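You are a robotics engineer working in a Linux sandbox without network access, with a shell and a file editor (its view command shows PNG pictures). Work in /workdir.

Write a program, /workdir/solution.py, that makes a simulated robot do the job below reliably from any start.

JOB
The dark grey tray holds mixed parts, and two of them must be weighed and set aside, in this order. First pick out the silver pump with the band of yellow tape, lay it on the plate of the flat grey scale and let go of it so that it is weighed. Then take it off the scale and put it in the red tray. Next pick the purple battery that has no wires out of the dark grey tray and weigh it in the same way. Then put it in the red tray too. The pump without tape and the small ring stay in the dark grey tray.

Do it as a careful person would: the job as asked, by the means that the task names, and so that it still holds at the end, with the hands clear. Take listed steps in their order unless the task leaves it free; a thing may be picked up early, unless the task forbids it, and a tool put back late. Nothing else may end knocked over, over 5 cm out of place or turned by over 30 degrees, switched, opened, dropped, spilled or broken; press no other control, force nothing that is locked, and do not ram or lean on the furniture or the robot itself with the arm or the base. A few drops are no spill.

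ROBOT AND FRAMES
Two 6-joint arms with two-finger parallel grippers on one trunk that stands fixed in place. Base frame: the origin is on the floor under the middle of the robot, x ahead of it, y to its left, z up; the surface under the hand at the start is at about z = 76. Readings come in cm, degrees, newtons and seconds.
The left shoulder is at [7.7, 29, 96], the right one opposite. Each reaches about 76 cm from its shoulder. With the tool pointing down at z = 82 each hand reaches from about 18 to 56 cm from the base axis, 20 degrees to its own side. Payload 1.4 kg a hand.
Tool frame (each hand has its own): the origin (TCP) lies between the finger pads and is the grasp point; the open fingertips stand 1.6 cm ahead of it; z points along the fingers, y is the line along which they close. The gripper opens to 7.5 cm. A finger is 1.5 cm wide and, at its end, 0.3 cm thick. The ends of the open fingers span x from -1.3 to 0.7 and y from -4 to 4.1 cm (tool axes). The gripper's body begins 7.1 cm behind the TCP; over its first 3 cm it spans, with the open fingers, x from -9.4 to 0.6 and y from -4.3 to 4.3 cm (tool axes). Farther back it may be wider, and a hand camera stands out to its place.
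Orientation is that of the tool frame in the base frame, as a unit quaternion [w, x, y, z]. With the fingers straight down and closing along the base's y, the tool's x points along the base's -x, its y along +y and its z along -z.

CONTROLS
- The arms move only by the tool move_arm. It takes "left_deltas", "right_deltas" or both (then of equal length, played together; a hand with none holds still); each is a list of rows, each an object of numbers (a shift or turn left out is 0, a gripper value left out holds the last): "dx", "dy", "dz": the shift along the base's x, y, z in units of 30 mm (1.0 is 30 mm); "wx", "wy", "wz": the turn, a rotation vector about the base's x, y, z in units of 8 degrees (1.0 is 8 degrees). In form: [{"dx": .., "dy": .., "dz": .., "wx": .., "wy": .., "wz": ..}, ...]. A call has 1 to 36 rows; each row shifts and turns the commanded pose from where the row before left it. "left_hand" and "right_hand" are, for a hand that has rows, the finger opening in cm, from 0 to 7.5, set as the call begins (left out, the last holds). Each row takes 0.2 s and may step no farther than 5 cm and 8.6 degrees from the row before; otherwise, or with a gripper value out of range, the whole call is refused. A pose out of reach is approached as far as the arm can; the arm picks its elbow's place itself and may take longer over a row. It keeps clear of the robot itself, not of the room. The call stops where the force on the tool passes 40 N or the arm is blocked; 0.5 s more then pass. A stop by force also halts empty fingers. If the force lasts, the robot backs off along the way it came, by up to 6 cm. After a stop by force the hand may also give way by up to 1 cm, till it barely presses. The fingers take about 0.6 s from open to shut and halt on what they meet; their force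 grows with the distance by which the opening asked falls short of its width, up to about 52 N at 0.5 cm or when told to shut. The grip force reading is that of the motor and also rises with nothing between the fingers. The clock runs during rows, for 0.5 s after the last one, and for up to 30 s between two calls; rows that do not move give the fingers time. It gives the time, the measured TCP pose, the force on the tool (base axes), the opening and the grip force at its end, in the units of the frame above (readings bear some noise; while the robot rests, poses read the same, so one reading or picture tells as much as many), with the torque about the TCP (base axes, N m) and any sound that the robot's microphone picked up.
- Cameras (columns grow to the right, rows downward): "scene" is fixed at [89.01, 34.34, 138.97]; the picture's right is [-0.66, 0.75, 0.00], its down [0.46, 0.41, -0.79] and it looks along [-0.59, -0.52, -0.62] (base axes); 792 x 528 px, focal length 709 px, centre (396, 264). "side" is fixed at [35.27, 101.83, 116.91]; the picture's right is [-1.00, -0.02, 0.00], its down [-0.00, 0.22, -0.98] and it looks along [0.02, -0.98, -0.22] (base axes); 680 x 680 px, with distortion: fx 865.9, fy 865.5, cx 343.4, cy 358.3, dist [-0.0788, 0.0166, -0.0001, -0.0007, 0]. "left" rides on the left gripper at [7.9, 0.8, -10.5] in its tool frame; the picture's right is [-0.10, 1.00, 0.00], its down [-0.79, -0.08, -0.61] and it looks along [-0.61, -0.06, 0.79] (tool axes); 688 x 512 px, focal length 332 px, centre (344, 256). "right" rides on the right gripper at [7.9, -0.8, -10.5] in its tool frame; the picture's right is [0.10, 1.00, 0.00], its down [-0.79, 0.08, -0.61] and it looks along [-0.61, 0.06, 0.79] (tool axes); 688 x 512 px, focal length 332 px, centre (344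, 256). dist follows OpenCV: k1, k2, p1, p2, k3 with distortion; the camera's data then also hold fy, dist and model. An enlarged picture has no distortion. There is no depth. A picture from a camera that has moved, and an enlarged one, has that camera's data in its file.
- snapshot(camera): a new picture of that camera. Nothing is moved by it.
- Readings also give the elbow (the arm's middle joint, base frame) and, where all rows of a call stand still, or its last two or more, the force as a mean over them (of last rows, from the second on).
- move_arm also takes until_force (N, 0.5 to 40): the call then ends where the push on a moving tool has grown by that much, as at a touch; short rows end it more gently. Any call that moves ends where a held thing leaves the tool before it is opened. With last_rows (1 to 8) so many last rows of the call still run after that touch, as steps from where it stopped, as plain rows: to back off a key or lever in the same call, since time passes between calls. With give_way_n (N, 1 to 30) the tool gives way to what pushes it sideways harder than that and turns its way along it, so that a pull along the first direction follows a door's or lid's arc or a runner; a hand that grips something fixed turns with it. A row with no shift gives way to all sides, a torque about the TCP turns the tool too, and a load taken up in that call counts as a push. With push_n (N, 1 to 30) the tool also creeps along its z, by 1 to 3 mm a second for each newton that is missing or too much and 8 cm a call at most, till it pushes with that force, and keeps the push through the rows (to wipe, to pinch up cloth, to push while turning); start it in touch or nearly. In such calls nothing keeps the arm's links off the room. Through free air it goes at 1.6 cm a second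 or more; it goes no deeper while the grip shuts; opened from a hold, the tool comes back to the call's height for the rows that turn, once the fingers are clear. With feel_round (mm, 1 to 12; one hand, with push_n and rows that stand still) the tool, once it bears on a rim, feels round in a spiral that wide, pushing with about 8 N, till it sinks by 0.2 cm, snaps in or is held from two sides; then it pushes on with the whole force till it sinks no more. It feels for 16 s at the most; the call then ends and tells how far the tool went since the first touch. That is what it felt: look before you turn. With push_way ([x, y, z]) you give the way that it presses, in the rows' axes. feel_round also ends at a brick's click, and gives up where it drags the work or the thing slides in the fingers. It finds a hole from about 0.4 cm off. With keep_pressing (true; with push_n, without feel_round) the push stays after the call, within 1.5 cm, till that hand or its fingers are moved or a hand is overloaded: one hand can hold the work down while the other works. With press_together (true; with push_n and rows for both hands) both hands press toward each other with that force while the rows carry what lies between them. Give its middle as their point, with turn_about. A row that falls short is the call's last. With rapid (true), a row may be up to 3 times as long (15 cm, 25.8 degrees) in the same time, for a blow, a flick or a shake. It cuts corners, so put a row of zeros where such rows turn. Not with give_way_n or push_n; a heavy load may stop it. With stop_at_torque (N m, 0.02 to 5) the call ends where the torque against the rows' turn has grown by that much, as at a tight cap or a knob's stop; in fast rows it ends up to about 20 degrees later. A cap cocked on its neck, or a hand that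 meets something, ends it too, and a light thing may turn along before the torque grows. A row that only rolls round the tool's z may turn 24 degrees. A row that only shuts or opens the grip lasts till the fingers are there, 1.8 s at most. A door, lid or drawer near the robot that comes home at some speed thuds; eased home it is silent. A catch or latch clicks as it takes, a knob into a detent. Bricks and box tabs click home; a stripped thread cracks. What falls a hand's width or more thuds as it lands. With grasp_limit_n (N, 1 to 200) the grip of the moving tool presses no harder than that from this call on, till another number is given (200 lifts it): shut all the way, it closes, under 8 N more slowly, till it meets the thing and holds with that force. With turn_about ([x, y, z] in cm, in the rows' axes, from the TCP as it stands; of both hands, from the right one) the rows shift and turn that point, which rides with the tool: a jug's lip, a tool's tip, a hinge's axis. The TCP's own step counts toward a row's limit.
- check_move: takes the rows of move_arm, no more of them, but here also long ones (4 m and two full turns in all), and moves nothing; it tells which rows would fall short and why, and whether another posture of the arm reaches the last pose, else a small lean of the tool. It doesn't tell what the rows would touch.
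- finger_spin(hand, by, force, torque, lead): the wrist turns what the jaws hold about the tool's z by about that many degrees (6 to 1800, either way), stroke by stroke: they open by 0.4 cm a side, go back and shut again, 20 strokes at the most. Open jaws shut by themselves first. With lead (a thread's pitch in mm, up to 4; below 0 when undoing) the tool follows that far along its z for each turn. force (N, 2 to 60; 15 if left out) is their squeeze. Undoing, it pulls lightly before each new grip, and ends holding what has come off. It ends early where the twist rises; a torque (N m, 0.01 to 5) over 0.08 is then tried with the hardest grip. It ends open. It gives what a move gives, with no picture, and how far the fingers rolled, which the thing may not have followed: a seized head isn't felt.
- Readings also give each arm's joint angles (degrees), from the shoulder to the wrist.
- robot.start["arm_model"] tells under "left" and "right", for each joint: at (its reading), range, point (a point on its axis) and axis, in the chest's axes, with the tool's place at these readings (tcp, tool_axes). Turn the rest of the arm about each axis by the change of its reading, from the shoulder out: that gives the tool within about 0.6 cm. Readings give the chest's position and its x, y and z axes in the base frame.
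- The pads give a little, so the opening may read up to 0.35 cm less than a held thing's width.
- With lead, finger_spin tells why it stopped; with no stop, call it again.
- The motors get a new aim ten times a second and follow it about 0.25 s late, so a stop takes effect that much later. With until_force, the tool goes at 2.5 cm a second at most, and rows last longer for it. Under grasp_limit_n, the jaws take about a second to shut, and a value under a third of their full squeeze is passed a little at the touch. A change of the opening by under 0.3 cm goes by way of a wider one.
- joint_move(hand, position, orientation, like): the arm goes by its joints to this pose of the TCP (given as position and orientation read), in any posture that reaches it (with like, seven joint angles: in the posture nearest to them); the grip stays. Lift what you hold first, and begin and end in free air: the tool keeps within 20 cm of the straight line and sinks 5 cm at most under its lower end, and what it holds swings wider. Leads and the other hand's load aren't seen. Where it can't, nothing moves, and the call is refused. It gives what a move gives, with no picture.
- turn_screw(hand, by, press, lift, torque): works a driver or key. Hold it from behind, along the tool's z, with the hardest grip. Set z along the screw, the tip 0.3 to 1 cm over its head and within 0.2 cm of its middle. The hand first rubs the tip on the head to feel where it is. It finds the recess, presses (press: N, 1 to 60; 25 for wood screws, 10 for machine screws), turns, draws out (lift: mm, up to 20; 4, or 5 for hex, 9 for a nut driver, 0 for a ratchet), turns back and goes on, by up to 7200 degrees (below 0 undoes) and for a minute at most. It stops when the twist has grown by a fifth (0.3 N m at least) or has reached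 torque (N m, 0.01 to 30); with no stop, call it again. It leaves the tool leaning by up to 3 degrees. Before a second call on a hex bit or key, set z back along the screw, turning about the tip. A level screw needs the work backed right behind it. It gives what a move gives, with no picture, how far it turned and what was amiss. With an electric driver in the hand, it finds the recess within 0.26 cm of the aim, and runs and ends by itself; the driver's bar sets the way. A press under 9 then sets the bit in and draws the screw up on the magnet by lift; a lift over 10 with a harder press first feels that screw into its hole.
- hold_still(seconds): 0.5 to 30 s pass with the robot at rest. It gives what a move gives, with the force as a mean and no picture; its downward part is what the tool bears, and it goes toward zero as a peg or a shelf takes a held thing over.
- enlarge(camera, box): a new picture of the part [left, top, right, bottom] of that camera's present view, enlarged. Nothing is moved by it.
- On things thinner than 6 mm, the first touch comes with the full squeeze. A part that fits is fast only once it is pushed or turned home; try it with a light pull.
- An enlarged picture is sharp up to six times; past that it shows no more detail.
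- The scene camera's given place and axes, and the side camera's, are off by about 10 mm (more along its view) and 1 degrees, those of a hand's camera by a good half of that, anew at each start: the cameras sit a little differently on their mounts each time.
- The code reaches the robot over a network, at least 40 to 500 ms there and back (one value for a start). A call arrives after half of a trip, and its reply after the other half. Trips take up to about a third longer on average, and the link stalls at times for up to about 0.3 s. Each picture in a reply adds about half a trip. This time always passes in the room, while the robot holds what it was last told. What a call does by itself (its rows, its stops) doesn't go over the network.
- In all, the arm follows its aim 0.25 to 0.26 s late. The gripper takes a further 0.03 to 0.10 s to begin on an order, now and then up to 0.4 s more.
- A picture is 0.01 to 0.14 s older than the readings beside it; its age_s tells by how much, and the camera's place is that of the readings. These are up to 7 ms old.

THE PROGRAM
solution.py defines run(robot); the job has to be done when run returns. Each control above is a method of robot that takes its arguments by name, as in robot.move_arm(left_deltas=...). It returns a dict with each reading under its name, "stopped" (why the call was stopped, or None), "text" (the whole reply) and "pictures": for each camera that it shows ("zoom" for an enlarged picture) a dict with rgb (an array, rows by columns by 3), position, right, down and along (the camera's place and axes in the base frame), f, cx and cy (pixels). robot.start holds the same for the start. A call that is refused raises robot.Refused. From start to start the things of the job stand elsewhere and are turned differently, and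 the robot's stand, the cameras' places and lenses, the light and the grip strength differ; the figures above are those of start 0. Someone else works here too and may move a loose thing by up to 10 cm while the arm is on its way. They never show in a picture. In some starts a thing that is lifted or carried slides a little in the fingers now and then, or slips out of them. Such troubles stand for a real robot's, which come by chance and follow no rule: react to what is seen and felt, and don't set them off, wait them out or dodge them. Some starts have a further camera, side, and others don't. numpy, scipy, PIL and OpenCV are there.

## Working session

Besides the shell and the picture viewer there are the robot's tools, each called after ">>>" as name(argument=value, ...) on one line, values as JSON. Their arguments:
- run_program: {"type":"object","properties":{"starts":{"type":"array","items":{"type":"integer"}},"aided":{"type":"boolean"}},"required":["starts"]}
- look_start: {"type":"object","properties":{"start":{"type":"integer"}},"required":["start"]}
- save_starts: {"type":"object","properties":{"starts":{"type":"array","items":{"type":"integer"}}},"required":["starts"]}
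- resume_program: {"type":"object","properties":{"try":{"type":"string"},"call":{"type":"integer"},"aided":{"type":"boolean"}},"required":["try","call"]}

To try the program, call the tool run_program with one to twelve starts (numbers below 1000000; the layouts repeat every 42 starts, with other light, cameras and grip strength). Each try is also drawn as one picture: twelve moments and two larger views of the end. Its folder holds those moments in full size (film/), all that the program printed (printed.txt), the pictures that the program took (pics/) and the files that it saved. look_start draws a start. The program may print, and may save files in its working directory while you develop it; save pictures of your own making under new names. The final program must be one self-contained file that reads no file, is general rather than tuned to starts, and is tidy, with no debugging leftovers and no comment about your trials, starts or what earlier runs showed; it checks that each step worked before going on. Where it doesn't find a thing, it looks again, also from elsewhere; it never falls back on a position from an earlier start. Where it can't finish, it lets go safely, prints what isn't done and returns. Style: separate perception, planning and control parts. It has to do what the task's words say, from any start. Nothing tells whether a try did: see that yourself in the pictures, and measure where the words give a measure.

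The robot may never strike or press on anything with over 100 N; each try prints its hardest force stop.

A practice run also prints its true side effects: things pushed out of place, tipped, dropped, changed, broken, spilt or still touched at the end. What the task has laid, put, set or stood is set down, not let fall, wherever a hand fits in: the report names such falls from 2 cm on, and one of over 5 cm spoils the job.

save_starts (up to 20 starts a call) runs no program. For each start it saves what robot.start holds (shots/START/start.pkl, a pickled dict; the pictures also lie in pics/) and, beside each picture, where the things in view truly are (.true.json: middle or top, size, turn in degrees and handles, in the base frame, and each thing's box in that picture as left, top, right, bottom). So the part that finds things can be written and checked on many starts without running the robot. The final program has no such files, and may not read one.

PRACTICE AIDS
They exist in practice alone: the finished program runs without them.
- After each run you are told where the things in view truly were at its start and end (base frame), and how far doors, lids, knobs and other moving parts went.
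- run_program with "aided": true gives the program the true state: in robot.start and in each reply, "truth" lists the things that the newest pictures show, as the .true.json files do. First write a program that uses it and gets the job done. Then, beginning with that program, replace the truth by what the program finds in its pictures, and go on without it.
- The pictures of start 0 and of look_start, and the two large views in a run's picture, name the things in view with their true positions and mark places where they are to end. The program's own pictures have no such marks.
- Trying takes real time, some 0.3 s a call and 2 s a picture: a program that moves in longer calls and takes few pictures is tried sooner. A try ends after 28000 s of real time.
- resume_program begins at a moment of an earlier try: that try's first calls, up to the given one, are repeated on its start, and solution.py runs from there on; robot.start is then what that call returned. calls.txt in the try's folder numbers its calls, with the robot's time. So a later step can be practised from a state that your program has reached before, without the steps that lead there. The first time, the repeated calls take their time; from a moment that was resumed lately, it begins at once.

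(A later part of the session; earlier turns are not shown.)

```bash
cd /workdir; ls; ls dev; wc -l src/*.py; cat src/10_geometry.py src/20_shapes.py
```

```text
dev
pics
runs
shots
solution.py
src
src_v1
src_v2
start0
base0.py
bp.py
build.py
cl.py
cm.py
common.py
ed.py
ex1.py
ex2.py
fing.log
fing.py
fr.py
jm.py
jm2.py
ns.py
ov.py
p0.py
p1.py
rp.py
seg.sh
sol.py
t1.py
t2.py
t3.py
t4.py
t5.py
t6.py
  124 src/10_geometry.py
  173 src/20_shapes.py
  418 src/30_perception.py
  275 src/40_planning.py
  449 src/50_control.py
  102 src/devlog.py
 1541 total
"""Weighs the taped pump and then the bare battery, and sets each aside in the red tray.

Perception fits known shapes to the edges and colours in the hand cameras' pictures. Each fit also tells
how far the hand truly is from where its motors say. Planning chooses the hand, the grasp and the spot to
lay the part on, by reach and clearance. Control moves in short, checked steps and starts a step anew
when a part has been moved or has slipped. Lengths are in cm and angles in degrees.
"""
from collections import namedtuple
from functools import cached_property

import cv2
import numpy as np
from numpy.linalg import inv, norm
from scipy.spatial import cKDTree
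from scipy.spatial.transform import Rotation

# ======================================================================================================
# Geometry
# ======================================================================================================

UP = np.array([0.0, 0.0, 1.0])


def turn(vector):
    """Rotation matrix (or a stack of them) for a rotation vector."""
    vector = np.asarray(vector, float)
    return Rotation.from_rotvec(vector.reshape(-1, 3), degrees=True).as_matrix().reshape(vector.shape + (3,))


def turn_vector(matrix):
    return Rotation.from_matrix(matrix.reshape(-1, 3, 3)).as_rotvec(degrees=True).reshape(matrix.shape[:-1])


def unit(vector):
    return vector / np.maximum(norm(vector, axis=-1, keepdims=True), 1e-9)


def ramp(value, low, high):
    return np.clip((value - low) / (high - low), 0, 1)


def grid(*axes):
    """All combinations of the given values, one to a row."""
    return np.stack(np.meshgrid(*axes, indexing='ij'), -1).reshape(-1, len(axes)).astype(float)


def pose(rotation=np.eye(3), position=(0, 0, 0)):
    """Homogeneous transform (or a stack of them)."""
    rotation, position = np.asarray(rotation, float), np.asarray(position, float)
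    result = np.zeros(np.broadcast_shapes(rotation.shape[:-2], position.shape[:-1]) + (4, 4))
    result[..., :3, :3], result[..., :3, 3], result[..., 3, 3] = rotation, position, 1
    return result


def spin(axis, angle):
    """Transform that turns about axis 0, 1 or 2."""
    return pose(turn(np.multiply.outer(angle, np.eye(3)[axis])))


def flat_pose(x, y, z, yaw):
    return pose(position=np.stack(np.broadcast_arrays(x, y, z), -1)) @ spin(2, yaw)


def levelled(transform, z):
    """The pose at height z with the same heading, but neither pitch nor roll."""
    return flat_pose(*transform[:2, 3], z, np.degrees(np.arctan2(transform[1, 0], transform[0, 0])))


def shifted(transform, shift):
    return pose(position=shift) @ transform


def corrected(transform, error):
    """The transform shifted by error[:3] and turned about its own origin by error[3:], in base axes."""
    return pose(turn(error[..., 3:]) @ transform[..., :3, :3], transform[..., :3, 3] + error[..., :3])


def difference(target, start):
    """The shift and the turn that take one pose to another, as `corrected` uses them."""
    rotation = target[..., :3, :3] @ np.swapaxes(start[..., :3, :3], -1, -2)
    return np.concatenate([target[..., :3, 3] - start[..., :3, 3], turn_vector(rotation)], -1)


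def apart(one, other):
    """Distance and angle between two poses."""
    change = difference(one, other)
    return norm(change[:3]), norm(change[3:])


def apply(transform, points):
    return points @ np.swapaxes(transform[..., :3, :3], -1, -2) + transform[..., None, :3, 3]


def trace(corners, step):
    """An outline: evenly spaced points along a polyline, each followed by its direction."""
    corners = np.asarray(corners, float)
    run = np.r_[0, np.cumsum(norm(np.diff(corners, axis=0), axis=1))]
    count = max(2, int(run[-1] / step))
    at = (np.arange(count) + 0.5) * run[-1] / count
    piece = np.searchsorted(run, at) - 1
    along = unit(corners[piece + 1] - corners[piece])
    return np.c_[corners[piece] + along * (at - run[piece])[:, None], along]


def rounded_box(half, radius, z, step=0.5, grow=0.0):
    """Counterclockwise outline of a level rectangle with round corners."""
    corners = [[sx * (half[0] - radius) + (radius + grow) * np.cos(angle),
                sy * (half[1] - radius) + (radius + grow) * np.sin(angle), z]
               for k, (sx, sy) in enumerate([(1, 1), (-1, 1), (-1, -1), (1, -1)])
               for angle in np.radians(90 * k + np.linspace(0, 90, 7))]
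    return trace(corners + corners[:1], step)


def facing(outline, eye):
    """How squarely the wall under each point of a counterclockwise outline faces the eye."""
    return (unit(eye - outline[:, :3]) * np.cross(outline[:, 3:], UP)).sum(1)


def signed_distance(*beyond):
    """Signed distance to a solid, from how far a point lies beyond its faces in square directions."""
    beyond = np.stack(np.broadcast_arrays(*beyond))
    return np.sqrt((np.maximum(beyond, 0) ** 2).sum(0)) + np.minimum(beyond.max(0), 0)


# ======================================================================================================
# Shapes of the things and of the gripper
# ======================================================================================================

BENCH_Z = 76.0
FINGERTIP = 1.6
CAMERA_IN_TOOL = np.array([[7.9, 0.0, -10.5]])
CAMERA_RADIUS = 2.0
WIDE_OPEN = 7.5
EMPTY_WIDTH = 0.35
# Sections of a finger: z, the x of its back and front edges, and its thickness (tool frame).
FINGER = np.array([(1.6, -0.8, 0.6, 0.3), (-1.2, -3.0, 0.65, 0.72), (-4.9, -6.0, 0.65, 2.35)])


class Bench:
    """The work surface. Like the trays and the scale, it can hold a part."""
    name, floor = 'bench', 0.0
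    place = pose(position=[0, 0, BENCH_Z])


class Tray:
    """An open box. Its frame lies in the middle of its foot, with x along its length."""
    half, radius, wall, height, floor = np.array([7.5, 5.75]), 0.8, 0.3, 4.0, 0.3
    viewing_distance = 24.0

    def __init__(self, name, colour):
        self.name, self.colour, self.place = name, colour, None
        self.ground = 'green' if colour == 'grey' else 'not red'
        self.body = 'not green' if colour == 'grey' else 'red'

    def ring(self, grow, z=height, step=0.5):
        return rounded_box(self.half, self.radius, z, step, grow)

    def outline(self, eye):
        foot = self.ring(0, 0, 0.8)
        return np.vstack([self.ring(0), self.ring(-self.wall), foot[facing(foot, eye) > 0.12]])

    def probes(self, eye):
        """Points on both sides of the silhouette, with the colours they should have."""
        outside = self.ring(0.17, step=0.8)
        return [(self.ring(-0.15, step=0.8)[:, :3], self.body), (outside[facing(outside, eye) < 0, :3], self.ground)]

    def signature(self, eye):
        """Points well inside and well outside, with the colours they should have."""
        outside = self.ring(1.2, step=2.5)
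        return [(grid(np.linspace(-6, 6, 5), np.linspace(-4.4, 4.4, 4), [self.height]), self.colour),
                (outside[facing(outside, eye) < 0, :3], self.ground)]

    def distance(self, points, from_inside):
        beyond = np.abs(points[..., :2]) - self.half
        if from_inside:
            return signed_distance(-beyond.max(-1) - self.wall, points[..., 2] - self.height)
        return signed_distance(beyond[..., 0], beyond[..., 1], points[..., 2] - self.height)

    def bears(self, part):
        """Whether the part lies inside, below the rim."""
        axis = apply(part.local, part.axis_points())
        return (np.abs(axis[:, :2]) < self.half).all() and axis[:, 2].max() < self.height


class Scale:
    """A flat plate. Its frame lies in the middle of its foot, with x pointing away from the display."""
    name, half, radius, height, floor = 'scale', np.array([10.98, 8.47]), 1.8, 1.8, 1.8
    plate_middle, plate_half = np.array([1.8, 0.0]), np.array([7.0, 7.3])
    button = np.array([-8.6, -5.5, 2.0])
    viewing_distance = 30.0

    def __init__(self):
        self.place = None

    def ring(self, grow, step=0.5):
        return rounded_box(self.half, self.radius, self.height - 0.1, step, grow)

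    def outline(self, eye):
        return self.ring(0)

    def probes(self, eye):
        return [(self.ring(-0.25, 1)[:, :3], 'not green'), (self.ring(0.25, 1)[:, :3], 'not pale')]

    def signature(self, eye):
        return [(grid(np.linspace(-9, 9, 5), np.linspace(-7, 7, 4), [self.height]), 'pale'),
                (self.ring(1.5, 3)[:, :3], 'not pale')]

    def distance(self, points, from_inside):
        beyond = np.abs(points[..., :2]) - self.half
        return signed_distance(beyond[..., 0], beyond[..., 1], points[..., 2] - self.height)

    def bears(self, part):
        """Whether the part lies wholly on the plate."""
        return (np.abs(apply(part.local, part.axis_points())[:, :2] - self.plate_middle) < self.plate_half - 0.5).all()


class Part:
    """A cylinder with a coloured stretch, and perhaps a nozzle. Its frame lies in the cylinder's middle,
    with x along its axis. Its place is kept relative to whatever it lies in or on."""

    def __init__(self, name, colour, radius, half, bevel, coloured, seams=(), nozzle=0.0):
        self.name, self.colour, self.radius, self.half, self.bevel = name, colour, radius, half, bevel
        self.coloured, self.seams, self.nozzle = coloured, seams, nozzle
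        self.holder = self.local = None

    @property
    def place(self):
        return self.holder.place @ self.local

    def skin(self, xs, angles, grow=0.0):
        """Surface points; angle 0 is the side towards z."""
        x, angle = grid(xs, np.radians(angles)).T
        return np.c_[x, (self.radius + grow) * np.sin(angle), (self.radius + grow) * np.cos(angle)]

    def outline(self, eye):
        """The edges that an eye on the z side sees."""
        edges = [trace(self.skin([0.15 - self.half, self.half - 0.15], [angle]), 0.2) for angle in (-82, 82)]
        edges += [trace(self.skin([x], np.linspace(-60, 60, 9), -0.02), 0.25) for x in self.seams]
        for end in (-1, 1):
            if end * eye[0] - self.half > 0.3 * eye[2] and not (end > 0 and self.nozzle):
                edges.append(trace(self.skin([end * self.half], np.linspace(0, 360, 25), -self.bevel), 0.2))
            else:
                edges.append(trace(self.skin([end * (self.half - self.bevel / 2)], np.linspace(-60, 60, 9), -0.05), 0.15))
        return np.vstack(edges)

    def probes(self):
        """Points that should have the part's colour, and points round them that should not."""
        low, high = self.coloured
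        stretch = np.linspace(low + 0.2, high - 0.2, 7)
        around = [self.skin(stretch, [-85, 85], 0.2), self.skin([high + 0.3, high + 0.7], [-40, 0, 40])]
        if low > -self.half:
            around.append(self.skin([low - 0.3], [-40, 0, 40]))
        on = self.skin(stretch, [-55, -35, -12, 12, 35, 55])
        return [(on, self.colour), (np.vstack(around), 'not ' + self.colour)]

    def lumps(self):
        """Convex pieces that cover the part, as corner points."""
        ring = np.arange(0, 360, 45)
        pieces = [self.skin([-self.half - 0.1, self.half + 0.1], ring, 0.05)]
        return pieces + ([self.skin([self.half, self.half + self.nozzle], ring, -0.25)] if self.nozzle else [])

    def axis_points(self):
        return grid(np.linspace(0.5 * self.radius - self.half, self.half + self.nozzle - self.radius, 6), [0], [0])

    def distance(self, points):
        along = np.maximum(-self.half - points[..., 0], points[..., 0] - self.half - self.nozzle)
        return signed_distance(along, norm(points[..., 1:], axis=-1) - self.radius)


def finger_outline(opening):
    """The fingers' edges as the hand's camera sees them."""
    edges = [([(0.6, 0.25, 1.5), (0.64, 0.71, -1.22), (0.65, 1.54, -3.2)], 0.2),
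             ([(0.57, 0.08, 1.55), (0.57, 0.24, 1.55)], 0.03),
             ([(0.45, 0.02, 1.6), (-0.55, 0.02, 1.6)], 0.15),
             ([(-1.56, 0.09, 1.0), (-3.99, 0.09, -2.8)], 0.25)]
    return np.vstack([trace((np.array(corners) + [0, opening / 2, 0]) * [1, side, 1], step)
                      for corners, step in edges for side in (1, -1)])


def gripper_lumps(opening):
    """Convex pieces that cover the gripper, as corner points in the tool frame."""
    sections = [grid([back, front], [0, thick], [z]) for z, back, front, thick in FINGER]
    pieces = [np.vstack(sections[:2]), np.vstack(sections[1:]), grid([0.7, -9.4], [0, 2.6], [-4.9, -7.1])]
    half = max(4.4, opening / 2 + 2.6)
    return ([(piece + [0, opening / 2, 0]) * [1, side, 1] for piece in pieces for side in (1, -1)]
            + [grid([0.7, -9.4], [-half, half], [-5.6, -9])])


def finger_skin(side):
    """Points on the outer face of a finger whose inner face lies at y = 0."""
    points = []
    for z in (1.6, 0.8, 0, -0.8, -1.6, -2.2, -2.9, -3.8, -4.9):
        back, front, thick = [np.interp(-z, -FINGER[:, 0], FINGER[:, k]) for k in (1, 2, 3)]
        points += [(x, side * thick, z) for x in np.linspace(back, front, 4)]
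    return np.array(points + [(-9.4, side * 2.4, -4.9)])
```

```bash
cd /workdir; cat src/40_planning.py
```

```text
# ======================================================================================================
# Planning
# ======================================================================================================

DOWN = pose(np.diag([-1.0, 1.0, -1.0]))
BEAM_FRONT, BEAM_TOP = 16.5, 89.5
STRAIGHTEST_ELBOW = 24.0
# How far each joint trails its command, where that is regular enough to be made up for.
JOINT_PLAY = np.array([0.15, 0.72, 0.0, 0.0, 0.2, 0.2])
JOINT_SAG = np.array([0.0, 0.1, 0.0, 0.0, 0.0, 0.0])
FINGER_GAPS = np.array([0.25, 0.4, 0.55, 0.75])
PITCHES = np.arange(0, 36, 5)

Grasp = namedtuple('Grasp', 'hand hold approach opening')


class Arm:
    """The kinematics of one arm: a turning base, three pitch joints and a two-joint wrist."""

    def __init__(self, model, chest):
        moving = [k for k, (low, high) in enumerate(model['range']) if high > low]
        self.low, self.high = np.array(model['range'])[moving].T
        self.low[2] = STRAIGHTEST_ELBOW
        self.rest = np.array(model['at'])[moving]
        self.points = points = apply(chest, np.array(model['point'])[moving])
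        self.axes = axes = unit(np.array(model['axis'])[moving] @ chest[:3, :3].T)
        self.rest_tool = tool = chest @ pose(np.transpose(model['tool_axes']), model['tcp'])
        wrist = points[5] + axes[5] * ((points[4] - points[5]) @ axes[5])
        self.base, self.wrist_in_tool = points[0], apply(inv(tool), wrist[None])[0]
        outward = unit((wrist - self.base) * [1, 1, 0])
        across, plane = np.cross(UP, outward), outward + 1j * UP
        hinge = np.cross(tool[:3, 2], across)
        chain = (np.vstack([points[1:4], wrist]) - self.base) @ plane
        self.shoulder, self.links = chain[0], np.diff(chain)
        self.hand_link = self.links[2] / (hinge @ plane)
        self.signs = np.sign([axes[0, 2], *(axes[1:4] @ -across), axes[4] @ hinge, axes[5] @ tool[:3, 2]])
        self.rest_angles = self._angles(tool)

    def _angles(self, tools):
        """Angles between the links. Places in the arm's upright plane are complex numbers."""
        wrist = tools[..., :3, :3] @ self.wrist_in_tool + tools[..., :3, 3] - self.base
        outward = unit(wrist * [1, 1, 0])
        across, plane = np.cross(UP, outward), outward + 1j * UP
        hinge = unit(np.cross(tools[..., :3, 2], across))
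        hand = self.hand_link * (hinge * plane).sum(-1)
        span = (wrist * plane).sum(-1) - hand - self.shoulder
        upper, fore, length = abs(self.links[0]), abs(self.links[1]), abs(span)
        cosine = (upper ** 2 + length ** 2 - fore ** 2) / (2 * upper * length)
        upper_way = np.angle(span) + np.arccos(np.clip(cosine, -1, 1))
        fore_way = np.angle(span - upper * np.exp(1j * upper_way))
        return np.degrees(np.stack([
            np.arctan2(outward[..., 1], outward[..., 0]), upper_way, fore_way - upper_way, np.angle(hand) - fore_way,
            np.arcsin(np.clip((tools[..., :3, 2] * across).sum(-1), -1, 1)),
            np.arctan2((tools[..., :3, 1] * hinge).sum(-1), -(tools[..., :3, 0] * hinge).sum(-1))], -1))

    def joints(self, tools):
        return self.rest + self.signs * (self._angles(tools) - self.rest_angles)

    def tools(self, joints):
        result = self.rest_tool
        for k in reversed(range(len(self.axes))):
            about = pose(turn(np.multiply.outer(joints[..., k] - self.rest[k], self.axes[k])), self.points[k])
            result = about @ pose(position=-self.points[k]) @ result
        return result

    def strain(self, tools):
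        """A cost that is 0 well within reach and infinite out of it."""
        joints = self.joints(tools)
        margin = np.minimum(joints - self.low, self.high - joints)
        return np.where(margin.min(-1) < 8, np.inf, (ramp(-margin, -28, -8) ** 2).sum(-1))

    def drawn_in(self, tools):
        """The poses, moved towards the base wherever they would stretch the arm too far."""
        for _ in range(12):
            far = self.joints(tools)[:, 2:3] < STRAIGHTEST_ELBOW
            tools = shifted(tools, 0.25 * far * unit((self.base - tools[:, :3, 3]) * [1, 1, 0]))
        return tools

    def taut(self, command, reading, step):
        """The command that takes up the joints' play for a step from the reading, without moving the tool yet."""
        commanded, here, there = self.joints(np.stack([command, reading, corrected(reading, step)]))
        way = np.sign(there - here)
        play = np.maximum(way * (here + way * JOINT_PLAY - JOINT_SAG - commanded), 0)
        taken_up = way * np.minimum(play, 2 * JOINT_PLAY) * ramp(np.abs(there - here), 0.04, 0.2)
        return corrected(command, difference(self.tools(commanded + taken_up), self.tools(commanded)))

    def path(self, start, end, level, stride):
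        """Poses from start to end along a straight line of the joints, arching up to the given level."""
        ends = np.clip(self.joints(np.stack([start, end])), self.low, self.high)
        share = np.linspace(0, 1, 200)[:, None]
        line = self.tools(ends[0] + share * (ends[1] - ends[0]))
        line = corrected(line, (1 - share) * difference(start, line[0]) + share * difference(end, line[-1]))
        run = np.r_[0, np.cumsum(norm(np.diff(line[:, :2, 3], axis=0), axis=1))]
        arch = np.minimum(start[2, 3] + 2 * run, end[2, 3] + 2 * (run[-1] - run))
        line[:, 2, 3] = np.maximum(np.linspace(start[2, 3], end[2, 3], len(line)), np.minimum(arch, level))
        steps = difference(line[1:], line[:-1])
        effort = np.r_[0, np.cumsum(np.maximum(norm(steps[:, :3], axis=1), norm(steps[:, 3:], axis=1) / 2.2))]
        count = int(effort[-1] / stride) + 1
        return [*line[np.searchsorted(effort, effort[-1] * np.arange(1, count) / count)], end]


def pinch(clearance, enough):
    """A cost that grows as a clearance shrinks."""
    return 2.5 * np.maximum(enough - clearance, 0) ** 2


def body_cost(tools):
    """The cost of the camera or the gripper's body coming near the bench or the robot's own beam."""
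    camera = apply(tools, CAMERA_IN_TOOL)[..., 0, :]
    body = apply(tools, grid([0.6, -9.4], [-5, 5], [-6]))
    lowest = np.minimum(camera[..., 2] - CAMERA_RADIUS, body[..., 2].min(-1)) - BENCH_Z
    off_beam = signed_distance(camera[..., 0] - BEAM_FRONT, camera[..., 2] - BEAM_TOP) - CAMERA_RADIUS
    return np.where((off_beam < 1) | (lowest < 3), np.inf, 0.1 * pinch(lowest, 6) + 0.1 * pinch(off_beam, 4))


def clutter_distance(points, holder, clutter):
    """How near the low ones among some points come to the clutter in or on a holder, seen from above."""
    if not len(clutter):
        return 3.0
    local = apply(inv(holder.place), points)
    near = cKDTree(clutter).query(local[..., :2], k=[3], distance_upper_bound=3)[0][..., 0]
    return np.where(local[..., 2] < holder.floor + 2.6, near, 3).min(-1)


def lift_way(tool):
    """The step that raises the tool by 1 cm without moving it across its fingers."""
    way = UP - tool[2, 1] * tool[:3, 1]
    return way / way[2]


def hold_poses(part, flip, offset, pitch, roll=0.0):
    """Tool poses in a lying part's frame, with the fingers as deep as they can go at that roll, clear of the floor."""
    pitched, rolled = np.radians(pitch), np.radians(np.abs(roll))
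    depth = (0.4 * part.radius + 0.24 - (part.radius + 0.4) * np.sin(rolled)) / np.cos(rolled)
    beyond = (depth - FINGER[0, 2] * np.sin(pitched)) / np.cos(pitched)
    return flat_pose(offset, 0, 0, flip) @ spin(1, -pitch) @ DOWN @ flat_pose(0, 0, beyond - FINGERTIP, 0)


class Planner:
    """Chooses views, grasps and spots by their cost in reach and clearance."""

    def __init__(self, hands, scene):
        self.hands, self.scene = hands, scene

    def view(self, point, distance, side, in_use):
        """The hand and the tool pose for a steep look at a point, preferably from `side` degrees round."""
        pitch, swing, above, stretch = grid(np.arange(-15, 41, 5), np.arange(-60, 61, 20), [8, 13, 18], [1, 1.15, 1.3]).T
        sight = np.c_[0 * above, -np.sin(np.radians(above)), np.cos(np.radians(above))]
        choices = []
        for hand in self.hands:
            bearing = np.degrees(np.arctan2(*(point - hand.arm.base)[1::-1]))
            tools = shifted(spin(2, bearing + swing) @ spin(1, -pitch) @ DOWN, point)
            tools = tools @ pose(position=-apply(hand.eye.mount, (distance * stretch)[:, None] * sight))
            ray = unit(point - apply(tools, CAMERA_IN_TOOL)[:, 0])
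            cost = (hand.strain(tools) + 6 * (1 + ray[:, 2]) + (stretch - 1) + 0.01 * np.abs(above - 18)
                    + 0.01 * np.abs(swing - side) + 0.4 * (hand is not in_use)
                    + np.where(tools[:, 2, 3] < BENCH_Z + 10.5, np.inf, 0))
            if hand.load or not in_use.load:
                choices.append((cost.min(), hand, tools[cost.argmin()]))
        cost, hand, tool = min(choices, key=lambda choice: choice[0])
        return (hand, tool) if np.isfinite(cost) else (None, None)

    def clearance(self, points, part, holder):
        """How far points lie from everything but the part itself."""
        distances = [each.distance(apply(inv(each.place), points), each is holder) for each in self.scene.fixtures
                     if each.place is not None and (each is not holder or isinstance(each, Tray))]
        distances += [other.distance(apply(inv(other.place), points)) for other in self.scene.parts
                      if other is not part and other.holder is holder]
        return np.min(distances + [np.full(points.shape[:-1], 9.0)], 0)

    def finger_costs(self, tools, part, holder, gaps, clutter=()):
        """The cost of each finger standing open by each of the gaps, by finger and gap."""
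        costs = []
        for side in (1, -1):
            for gap in gaps:
                points = apply(tools, finger_skin(side) + [0, side * (part.radius + gap), 0])
                cost = pinch(self.clearance(points, part, holder).min(-1), 0.7) + pinch(gap, 0.7)
                costs.append(cost + 0.6 * pinch(clutter_distance(points, holder, clutter), 0.8))
        return np.reshape(costs, (2, len(gaps)) + tools.shape[:-2])

    def widest_opening(self, tool, part):
        """How far the fingers can open round a part before they come near something else."""
        room = min(self.clearance(apply(tool, finger_skin(side) + [0, side * part.radius, 0]), part, part.holder).min()
                   for side in (1, -1))
        return 2 * (part.radius + np.clip(0.6 * room, 0, 1.5))

    def spots(self, part, goal):
        """The places where the part can lie on the goal, and their costs."""
        x, y, yaw = grid(np.arange(-4.8, 4.9, 1.2), np.arange(-4.8, 4.9, 1.2), np.arange(0, 360, 15)).T
        middle = goal.plate_middle if isinstance(goal, Scale) else np.zeros(2)
        local = flat_pose(middle[0] + x, middle[1] + y, goal.floor + part.radius, yaw)
        ends = apply(local, part.axis_points())
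        if isinstance(goal, Scale):
            margin = (goal.plate_half - np.abs(ends[..., :2] - middle)).min((1, 2)) - part.radius
            cost = np.where(margin < 1.2, np.inf, 0.03 * pinch(margin, 4))
        else:
            margin = self.clearance(apply(goal.place, ends), part, goal).min(1) - part.radius
            cost = np.where(margin < 0.5, np.inf, 0.25 * pinch(margin, 1.8))
            if part is not self.scene.parts[-1]:
                cost = cost + 0.3 * (1 - ramp(np.abs(ends[..., 1].mean(1)), 0, 1.2)) + 0.2 * np.abs(local[:, 1, 0])
        return goal.place @ local[np.isfinite(cost)], cost[np.isfinite(cost)]

    def layings(self, hand, part, goal, hold, spots):
        """The tool poses that lay a held part on the spots with some roll, and their costs, by spot and roll."""
        rolls = np.array([0, -8, 8, -16, 16])
        tools = spots[:, None] @ spin(0, rolls) @ hold
        cost = np.maximum(hand.strain(tools), hand.strain(shifted(tools, 6 * UP))) + (rolls / 16) ** 2 * 0.7
        if isinstance(goal, Tray):
            near = np.isfinite(cost)
            cost[near] += self.finger_costs(tools[near], part, goal, [0.3]).sum((0, 1)) - 2 * pinch(0.3, 0.7)
        return tools, cost

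    def later_costs(self, part, goal, spots):
        """For each spot on the scale, the cost of going on from there to the red tray."""
        least = np.full(len(spots), 9.0)
        if goal is self.scene.scale:
            last_spots, last_costs = self.spots(part, self.scene.target)
            for hand in self.hands:
                for flip, pitch in grid([0, 180], PITCHES[1::2]):
                    hold = hold_poses(part, flip, 0, pitch)
                    onward = self.layings(hand, part, self.scene.target, hold, last_spots)[1] + last_costs[:, None]
                    cost = np.maximum(hand.strain(spots @ hold), hand.strain(shifted(spots @ hold, 6 * UP)))
                    least = np.minimum(least, cost + 0.4 * (pitch / 35) ** 2 + onward.min(initial=np.inf))
        return least - least.min(initial=9.0)

    def grasp(self, part, goal, clutter):
        """The best grasp for taking the part to the goal, or None."""
        flip, pitch, offset, roll = grid([0, 180], PITCHES, np.linspace(-1, 1, 5), np.arange(-15, 16, 5)).T
        holds = hold_poses(part, flip, offset, pitch, roll)
        tools = part.place @ spin(0, roll) @ holds
        fingers = self.finger_costs(tools, part, part.holder, FINGER_GAPS, clutter)
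        pairs = fingers[0][:, None] + fingers[1] + 2.5 * np.subtract.outer(FINGER_GAPS, FINGER_GAPS)[..., None] ** 2
        comfort = pairs.min((0, 1)) + 0.3 * offset ** 2 + 0.4 * (pitch / 35) ** 2 + 0.5 * (roll / 15) ** 2
        spots, spot_costs = self.spots(part, goal)
        spot_costs = spot_costs + self.later_costs(part, goal, spots)
        choices = []
        for hand in self.hands:
            cost = comfort + np.maximum(hand.strain(tools), hand.strain(shifted(tools, 6 * UP)))
            for kind in grid([0, 180], PITCHES):
                alike = (flip == kind[0]) & (pitch == kind[1])
                if np.isfinite(cost[alike]).any():
                    onward = self.layings(hand, part, goal, hold_poses(part, kind[0], 0, kind[1]), spots)[1]
                    cost[alike] += (onward + spot_costs[:, None]).min(initial=np.inf)
            choices.append((cost.min(), hand, cost.argmin()))
        cost, hand, k = min(choices, key=lambda choice: choice[0])
        if not np.isfinite(cost):
            return None
        gaps = grid(FINGER_GAPS, FINGER_GAPS)[pairs[..., k].argmin()]
        approach = spin(0, roll[k]) @ holds[k] @ flat_pose(0, (gaps[0] - gaps[1]) / 2, 0, 0)
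        return Grasp(hand, holds[k], approach, 2 * part.radius + gaps.sum())

    def escape(self, tool, part, clutter):
        """The shift along a gripped part's axis that takes it clear of its neighbours before it is lifted."""
        steps = np.linspace(-1.6, 1.6, 9)
        shifts = np.outer(steps, unit(part.place[:3, 0] * [1, 1, 0]))
        skin = part.skin(np.linspace(-part.half, part.half + part.nozzle, 12), [-90, 0, 90])
        body = apply(shifted(part.place, shifts), skin)
        cost = (pinch(self.clearance(body, part, part.holder).min(-1), 1.0)
                + 0.6 * pinch(clutter_distance(body, part.holder, clutter), 1.8)
                + self.finger_costs(shifted(tool, shifts), part, part.holder, [0], clutter).sum((0, 1)))
        return shifts[np.argmin(cost + 0.1 * np.abs(steps))]

    def laying(self, hand, part, goal):
        """The part's pose in the goal's frame on laying it there, level if the arm allows it; or None."""
        spots, spot_costs = self.spots(part, goal)
        spot_costs = spot_costs + self.later_costs(part, goal, spots)
        for tilt in (0, 7, -7, 14, -14):
            tilted = shifted(spots @ spin(1, tilt), part.half * abs(np.sin(np.radians(tilt))) * UP)
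            tools, cost = self.layings(hand, part, goal, hand.hold, tilted)
            cost = cost + spot_costs[:, None] + 0.002 * norm(difference(tools, hand.place)[..., 3:], axis=-1)
            if np.isfinite(cost).any():
                return inv(goal.place) @ tools[np.unravel_index(cost.argmin(), cost.shape)] @ inv(hand.hold)
        return None
```

```bash
cd /workdir; cat src/50_control.py
```

```text
# ======================================================================================================
# Control
# ======================================================================================================

ROW_UNITS = np.array([3.0, 3.0, 3.0, 8.0, 8.0, 8.0])
MOST_ROWS = 36
TRAVEL_LEVEL = BENCH_Z + 10.5
CARRY_LEVEL = BENCH_Z + 6.5
GRIP_FORCE = 35.0
SETTLING_TIME = 2.5
ATTEMPTS = 10
SURVEY_POINTS = [(47, -24), (47, 8), (30, 34), (33, -32), (55, -34), (46, 30), (33, 0), (57, -4), (42, -44)]


class Setback(Exception):
    """A step didn't work, and may be tried anew."""


class Stuck(Exception):
    """The job can't go on."""


class Scene:
    """What is known about the things of the job."""

    def __init__(self):
        self.source, self.scale, self.target = Tray('dark grey tray', 'grey'), Scale(), Tray('red tray', 'red')
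        self.fixtures = [self.source, self.scale, self.target]
        self.parts = [Part('taped pump', 'yellow', 1.2, 3.04, 0.12, (-2.5, -0.28), (-2.5, -0.28, 2.16), 2.96),
                      Part('bare battery', 'purple', 0.72, 2.48, 0.06, (-2.48, 2.48))]


class Hand:
    """One arm with its gripper and camera. Targets are true poses; the eye tells how the readings differ."""

    def __init__(self, robot, name):
        self.robot, self.name = robot, name
        start = robot.start
        self.arm = Arm(start['arm_model'][name], pose(np.transpose(start['chest axes']), start['chest position']))
        self._note(start)
        self.command = self.read
        self.first_picture = Picture(start['pictures'][name])
        self.eye = Eye(self.read, self.first_picture)
        self.load = self.hold = None

    def _note(self, reply):
        w, x, y, z = reply[self.name + '_orientation']
        self.read = pose(Rotation.from_quat([x, y, z, w]).as_matrix(), reply[self.name + '_position'])
        self.width = reply[self.name + '_gripper_width']

    @property
    def place(self):
        return corrected(self.read, self.eye.error)

    def aim(self, targets):
        """The readings that go with true poses."""
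        return corrected(targets, -self.eye.error)

    def strain(self, targets):
        return self.arm.strain(self.aim(targets)) + body_cost(targets)

    def snapshot(self):
        return Picture(self.robot.snapshot(camera=self.name)['pictures'][self.name])

    def look(self):
        """A new picture, without the gripper and what it holds."""
        picture = self.eye.past_gripper(self.snapshot(), self.width)
        if self.load:
            return picture.masked(picture.cover(inv(self.hold @ self.eye.mount), self.load.lumps(), 8))
        return picture

    def follow(self, commands, opening=None, **options):
        """Plays commanded poses, one to a row."""
        if opening is not None:
            options[self.name + '_hand'] = float(min(opening, WIDE_OPEN))
        commands = np.array([self.command, *self.arm.drawn_in(np.array([*commands, commands[-1]]))])
        rows = [dict(zip(('dx', 'dy', 'dz', 'wx', 'wy', 'wz'), row.tolist()))
                for row in difference(commands[1:], commands[:-1]) / ROW_UNITS]
        for first in range(0, len(rows), MOST_ROWS):
            reply = self.robot.move_arm(**{self.name + '_deltas': rows[first:first + MOST_ROWS]}, **options)
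            self._note(reply)
            if reply['stopped']:
                self.command = self.read
                raise Setback(reply['stopped'])
            if 'out of reach' in reply['text']:
                self.command = self.read
                raise Setback('the arm fell short')
        self.command = commands[-1]

    def travel(self, target, opening=None, level=TRAVEL_LEVEL):
        """A long move through free air."""
        self.follow(self.arm.path(self.command, self.aim(target), level, 2.2 if self.load else 3.2), opening)

    def nudge(self, target, stride=1.0):
        """A short, straight move by what still lacks, which makes up for the joints' sag and play."""
        change = difference(target, self.place)
        length = max(norm(change[:3]), norm(change[3:]) / 3)
        start = self.arm.taut(self.command, self.read, change / max(length, 1))
        self.follow(corrected(start, np.outer(np.linspace(0, 1, int(length / stride) + 2), change)))

    def creep(self, target, tolerance):
        """A slow, exact move."""
        for _ in range(4):
            self.nudge(target, 0.4)
            if norm((target - self.place)[:3, 3]) < tolerance:
                break

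    def rise(self, height):
        """Up till the TCP is this high. Open fingers first leave along their length."""
        if not self.load and self.place[2, 3] < height - 3:
            self.nudge(shifted(self.place, 2 * lift_way(self.place)), 0.5)
        if self.place[2, 3] < height - 0.5:
            self.nudge(shifted(self.place, (height - self.place[2, 3]) * UP))

    def touch_down(self, target):
        """Goes down till something holds the hand back, and eases off. Gives the height over the target."""
        self.nudge(shifted(target, 0.4 * UP))
        free = self.read[2, 3] - self.command[2, 3]
        for _ in range(9):
            before = self.read[2, 3]
            self.follow([shifted(self.command, -0.3 * UP)])
            height, pressed = self.place[2, 3] - target[2, 3], self.read[2, 3] - self.command[2, 3] - free
            if before - self.read[2, 3] < 0.12 and pressed > 0.4 + ramp(height, 0.4, 0.9):
                self.follow([shifted(self.command, pressed * UP)])
                break
        return height

    def set_fingers(self, opening):
        self.follow([self.command] * 5, opening, grasp_limit_n=GRIP_FORCE)

    def underside(self):
        """The height of the lowest point of the part that is held."""
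        return apply(self.place @ inv(self.hold), self.load.axis_points())[:, 2].min() - self.load.radius

    def park(self):
        side = np.sign(self.arm.base[1])
        self.travel(shifted(DOWN, [27, 41 * side, 98]), None if self.load else WIDE_OPEN)


class Job:
    """The steps of the job, each with its checks."""

    def __init__(self, robot):
        self.robot, self.scene = robot, Scene()
        self.hands = [Hand(robot, 'left'), Hand(robot, 'right')]
        self.hand = self.hands[1]
        self.planner = Planner(self.hands, self.scene)
        self.open_steps = [(part, goal) for part in self.scene.parts for goal in (self.scene.scale, self.scene.target)]

    def work(self):
        self.get_ready()
        while self.open_steps:
            self.deliver(*self.open_steps[0])
            del self.open_steps[0]
        for part in self.scene.parts[:-1]:
            self.open_steps = [(part, self.scene.target)]
            if not self.rests_on(part, self.scene.target):
                self.deliver(part, self.scene.target)
            self.open_steps = []

    def use(self, hand):
        """Only one hand at a time is over the work."""
        if hand is not self.hand:
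            self.hand.park()
            self.hand = hand

    # ---- looking ----

    def get_ready(self):
        """Moves both hands aside, calibrates their cameras and finds the trays and the scale."""
        for hand in self.hands:
            hand.park()
            pictures = [hand.first_picture, hand.snapshot()]
            hand.eye.calibrate(pictures)
            for picture in pictures:
                self.discover(hand.eye, hand.eye.past_gripper(picture, WIDE_OPEN))
        for fixture in reversed(self.scene.fixtures):
            self.find(fixture)

    def discover(self, eye, picture):
        """Looks in a picture for the fixtures that haven't been seen yet."""
        for fixture in self.scene.fixtures:
            if fixture.place is None:
                eye.detect(picture, fixture)

    def look_at(self, point, distance, side=0):
        """A picture of a point on the bench, or None if no hand can take one."""
        hand, tool = self.planner.view(np.r_[point[:2], BENCH_Z + 1], distance, side, self.hand)
        if hand is None:
            return None
        self.use(hand)
        hand.travel(tool, None if hand.load else WIDE_OPEN)
        return hand.look()

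    def inspect(self, fixture, side=0):
        """A picture with the fixture in its middle, or None if the fixture isn't about where it was."""
        for _ in range(3):
            before = fixture.place[:3, 3]
            picture = self.look_at(before, fixture.viewing_distance, side)
            if picture is None or not self.hand.eye.detect(picture, fixture):
                return None
            if norm(fixture.place[:3, 3] - before) < 4:
                return picture
        return None

    def find(self, fixture, side=0):
        """Looks for a fixture where it was last seen, and then all over the bench; gives a near picture."""
        points = SURVEY_POINTS * 2
        if fixture.place is not None:
            for swing in (side, side + 40, side - 40):
                if picture := self.inspect(fixture, swing):
                    return picture
            points = [*(fixture.place[:2, 3] + grid([-7, 7], [-8, 8])), *points]
        for k, point in enumerate(points):
            picture = self.look_at(point, 37, side if k < len(SURVEY_POINTS) else side + 40)
            if picture and self.hand.eye.detect(picture, fixture) and (picture := self.inspect(fixture, side)):
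                return picture
        raise Stuck(f'the {fixture.name} was not found')

    def look_over(self, holder, point, side):
        """A near picture of a fixture, or of a point on the bench."""
        if holder is not Bench:
            return self.find(holder, side)
        picture = self.look_at(point, Tray.viewing_distance, side)
        for fixture in self.scene.fixtures if picture else []:
            self.hand.eye.track(picture, fixture)
        return picture

    def locate(self, part):
        """Looks for a part where it should be, then from other sides and round about; gives a near picture."""
        holder = part.holder or self.scene.source
        expected = (part if part.holder else holder).place[:2, 3]
        looks = [(holder, expected, side) for side in (0, 40, -40)]
        looks += [(Bench, expected + offset, 0) for offset in grid([-8, 8], [-9, 9])]
        looks += [(fixture, fixture.place[:2, 3], 0) for fixture in self.scene.fixtures]
        looks += [(Bench, point, 0) for point in SURVEY_POINTS]
        followed = []
        while looks:
            holder, point, side = looks.pop(0)
            picture = self.look_over(holder, point, side)
            sightings = self.hand.eye.detect_part(picture, part, self.scene.fixtures + [Bench]) if picture else []
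            for each in sightings:
                if each.holder is holder and (holder is not Bench or norm(each.point - point) < 6):
                    part.holder, part.local = each.holder, each.local
                    return picture
            leads = [each for each in sightings if all(norm(each.point - old) > 3 for old in followed)]
            if leads:
                lead = min(leads, key=lambda each: norm(each.point - expected))
                followed.append(lead.point)
                looks.insert(0, (lead.holder, lead.point, 0))
        raise Stuck(f'the {part.name} was not found')

    def rests_on(self, part, goal):
        """Whether the part is seen to lie still on the goal for a while, with the hands off it."""
        for _ in range(4):
            self.locate(part)
            if part.holder is not goal or not goal.bears(part):
                return False
            before = part.place[:3, 3]
            self.robot.hold_still(seconds=SETTLING_TIME)
            if self.hand.eye.track_part(self.hand.look(), part) and norm(part.place[:3, 3] - before) < 0.3:
                return True
        return False

    # ---- picking ----

    def deliver(self, part, goal):
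        """Takes a part from wherever it lies and lays it on the goal, till it is seen to rest there."""
        for _ in range(ATTEMPTS):
            try:
                self.recover()
                stop = goal if self.hand.load else self.pick(part, goal)
                self.lay(part, stop)
                if self.rests_on(part, goal):
                    return
            except Setback as setback:
                print(f'Trying anew with the {part.name}: {setback}')
        raise Stuck(f'the {part.name} could not be brought to the {goal.name}')

    def pick(self, part, goal):
        """Lifts the part. Gives where to take it: to the goal, or first to the scale if no grasp goes all the way."""
        picture = self.locate(part)
        clutter = self.hand.eye.clutter(picture, part)
        grasp = self.planner.grasp(part, goal, clutter)
        if grasp is None:
            goal = self.scene.scale
            grasp = self.planner.grasp(part, goal, clutter)
        if grasp is None:
            raise Setback('no grasp is within reach')
        self.use(grasp.hand)
        hand = self.hand
        self.approach(part, grasp)
        hand.nudge(part.place @ grasp.approach, 0.4)
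        if hand.place[2, 3] - (part.place @ grasp.approach)[2, 3] > 0.1:
            hand.nudge(part.place @ grasp.approach, 0.4)
        hand.set_fingers(0)
        if not -0.5 < hand.width - 2 * part.radius < 0.35:
            hand.set_fingers(grasp.opening)
            raise Setback('the fingers missed it')
        hand.load, hand.hold = part, grasp.hold
        gripped, escape = hand.place, self.planner.escape(hand.place, part, clutter)
        hand.creep(shifted(gripped, 0.5 * UP), 0.25)
        hand.creep(shifted(gripped, escape + 1.1 * UP), 0.35)
        self.lift()
        return goal

    def approach(self, part, grasp):
        """Brings the open fingers down to just over the part, looking at it anew at every stage."""
        hand, holder = self.hand, part.holder
        rim = (holder.height - holder.floor) if isinstance(holder, Tray) else 2 * part.radius

        def target(height=None):
            tool = part.place @ grasp.approach
            return shifted(tool, (height or hand.place[2, 3] - tool[2, 3]) * lift_way(tool))

        def look():
            picture = hand.look()
            if not hand.eye.track_part(picture, part, holder is not Bench and hand.eye.track(picture, holder)):
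                raise Setback('it is not where it was')

        hand.travel(target(rim + 3.5), grasp.opening)
        look()
        for height, tolerance in ((rim + 0.8, 0.3), (1.8 * part.radius + 0.3, 0.16), (0.7, 0.12)):
            hand.nudge(target(height))
            look()
            for _ in range(3):
                along, across = np.abs((inv(hand.place) @ target())[:2, 3])
                if across > tolerance or along > 3 * tolerance:
                    hand.nudge(target())
                    look()

    def lift(self):
        """Raises the held part till all of it is above the trays' rims."""
        hand = self.hand
        hand.rise(CARRY_LEVEL + hand.place[2, 3] - hand.underside())
        self.check_load()
        hand.rise(CARRY_LEVEL + hand.place[2, 3] - hand.underside())

    def check_load(self):
        """Makes sure that the part is still held, and sees how it sits in the fingers."""
        hand = self.hand
        if hand.width < EMPTY_WIDTH:
            raise Setback('it slipped out')
        hand.hold = hand.eye.held_part(hand.snapshot(), hand.load, hand.hold)

    # ---- laying ----

    def carry(self, part, goal):
        """Takes the held part over a free spot of the goal. Gives that spot, in the goal's frame."""
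        hand = self.hand
        for _ in range(4):
            spot = self.planner.laying(hand, part, goal)
            if spot is None:
                self.put_back()
                raise Setback(f'the {goal.name} is out of reach')
            above = shifted(goal.place @ spot @ hand.hold, (CARRY_LEVEL - BENCH_Z - goal.floor) * UP)
            hand.travel(above, level=above[2, 3])
            self.check_load()
            picture = hand.look()
            if not hand.eye.track(picture, goal):
                self.find(goal)
            elif not any(self.has_moved(picture, other) for other in self.scene.parts
                         if other is not part and other.holder is goal):
                return spot
        raise Setback(f'the {goal.name} is not as it was')

    def has_moved(self, picture, part):
        """Whether the picture shows a part at another place in its holder; if so, that place is noted."""
        for each in self.hand.eye.detect_part(picture, part, [part.holder, Bench])[:1]:
            if each.holder is part.holder and norm(each.point - part.place[:2, 3]) > 0.8:
                part.local = each.local
                return True
        return False

    def lay(self, part, goal):
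        hand, spot = self.hand, self.carry(part, goal)

        def target(height):
            return shifted(goal.place @ spot @ hand.hold, height * UP)

        for stage, height in enumerate((4.6, 2.0) if isinstance(goal, Tray) else (2.0,)):
            hand.nudge(target(height))
            self.check_load()
            if not hand.eye.track(hand.look(), goal) and stage == 0:
                raise Setback(f'the {goal.name} is not where it was')
        if hand.touch_down(target(0)) > 1.2:
            raise Setback('it met something on the way down')
        self.release(goal)

    def put_back(self):
        """Lays the held part down where it was taken from."""
        hand, part = self.hand, self.hand.load
        tool = part.place @ hand.hold
        above = shifted(tool, (CARRY_LEVEL - BENCH_Z - part.holder.floor) * UP)
        hand.travel(above, level=above[2, 3])
        hand.nudge(shifted(tool, 2 * UP))
        hand.touch_down(tool)
        self.release(part.holder)

    def release(self, holder):
        """Opens the fingers a little, then as far as there is room, and leaves upward."""
        hand, part = self.hand, self.hand.load
        self.unload(holder)
        hand.set_fingers(2 * part.radius + 0.5)
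        opening = self.planner.widest_opening(hand.place, part)
        if opening > hand.width + 0.35:
            hand.set_fingers(opening)
        hand.rise(TRAVEL_LEVEL)

    def unload(self, holder):
        """Notes that the part that was held now lies under the hand."""
        hand, part = self.hand, self.hand.load
        part.holder, hand.load = holder, None
        part.local = levelled(inv(holder.place) @ hand.place @ inv(hand.hold), holder.floor + part.radius)

    def recover(self):
        """Brings the hand into free air, and notes where a part that slipped out has gone."""
        hand = self.hand
        if hand.load:
            hand.set_fingers(0)
            if hand.width < EMPTY_WIDTH:
                self.unload(Bench)
        if hand.load:
            self.lift()
        else:
            hand.rise(TRAVEL_LEVEL)

    def finish(self):
        """Sets down whatever is still held, takes the hand clear and tells what isn't done."""
        for _ in range(3):
            try:
                self.recover()
                if self.hand.load:
                    self.put_back()
                self.hand.park()
                break
            except (Setback, self.robot.Refused) as reason:
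                print(f'Trouble on the way out: {reason}')
        for part, goal in self.open_steps:
            print(f'Not done: bringing the {part.name} to the {goal.name}.')


def run(robot):
    job = Job(robot)
    try:
        job.work()
    except (Stuck, Setback, robot.Refused) as reason:
        print(f'Stopping: {reason}')
    job.finish()
```

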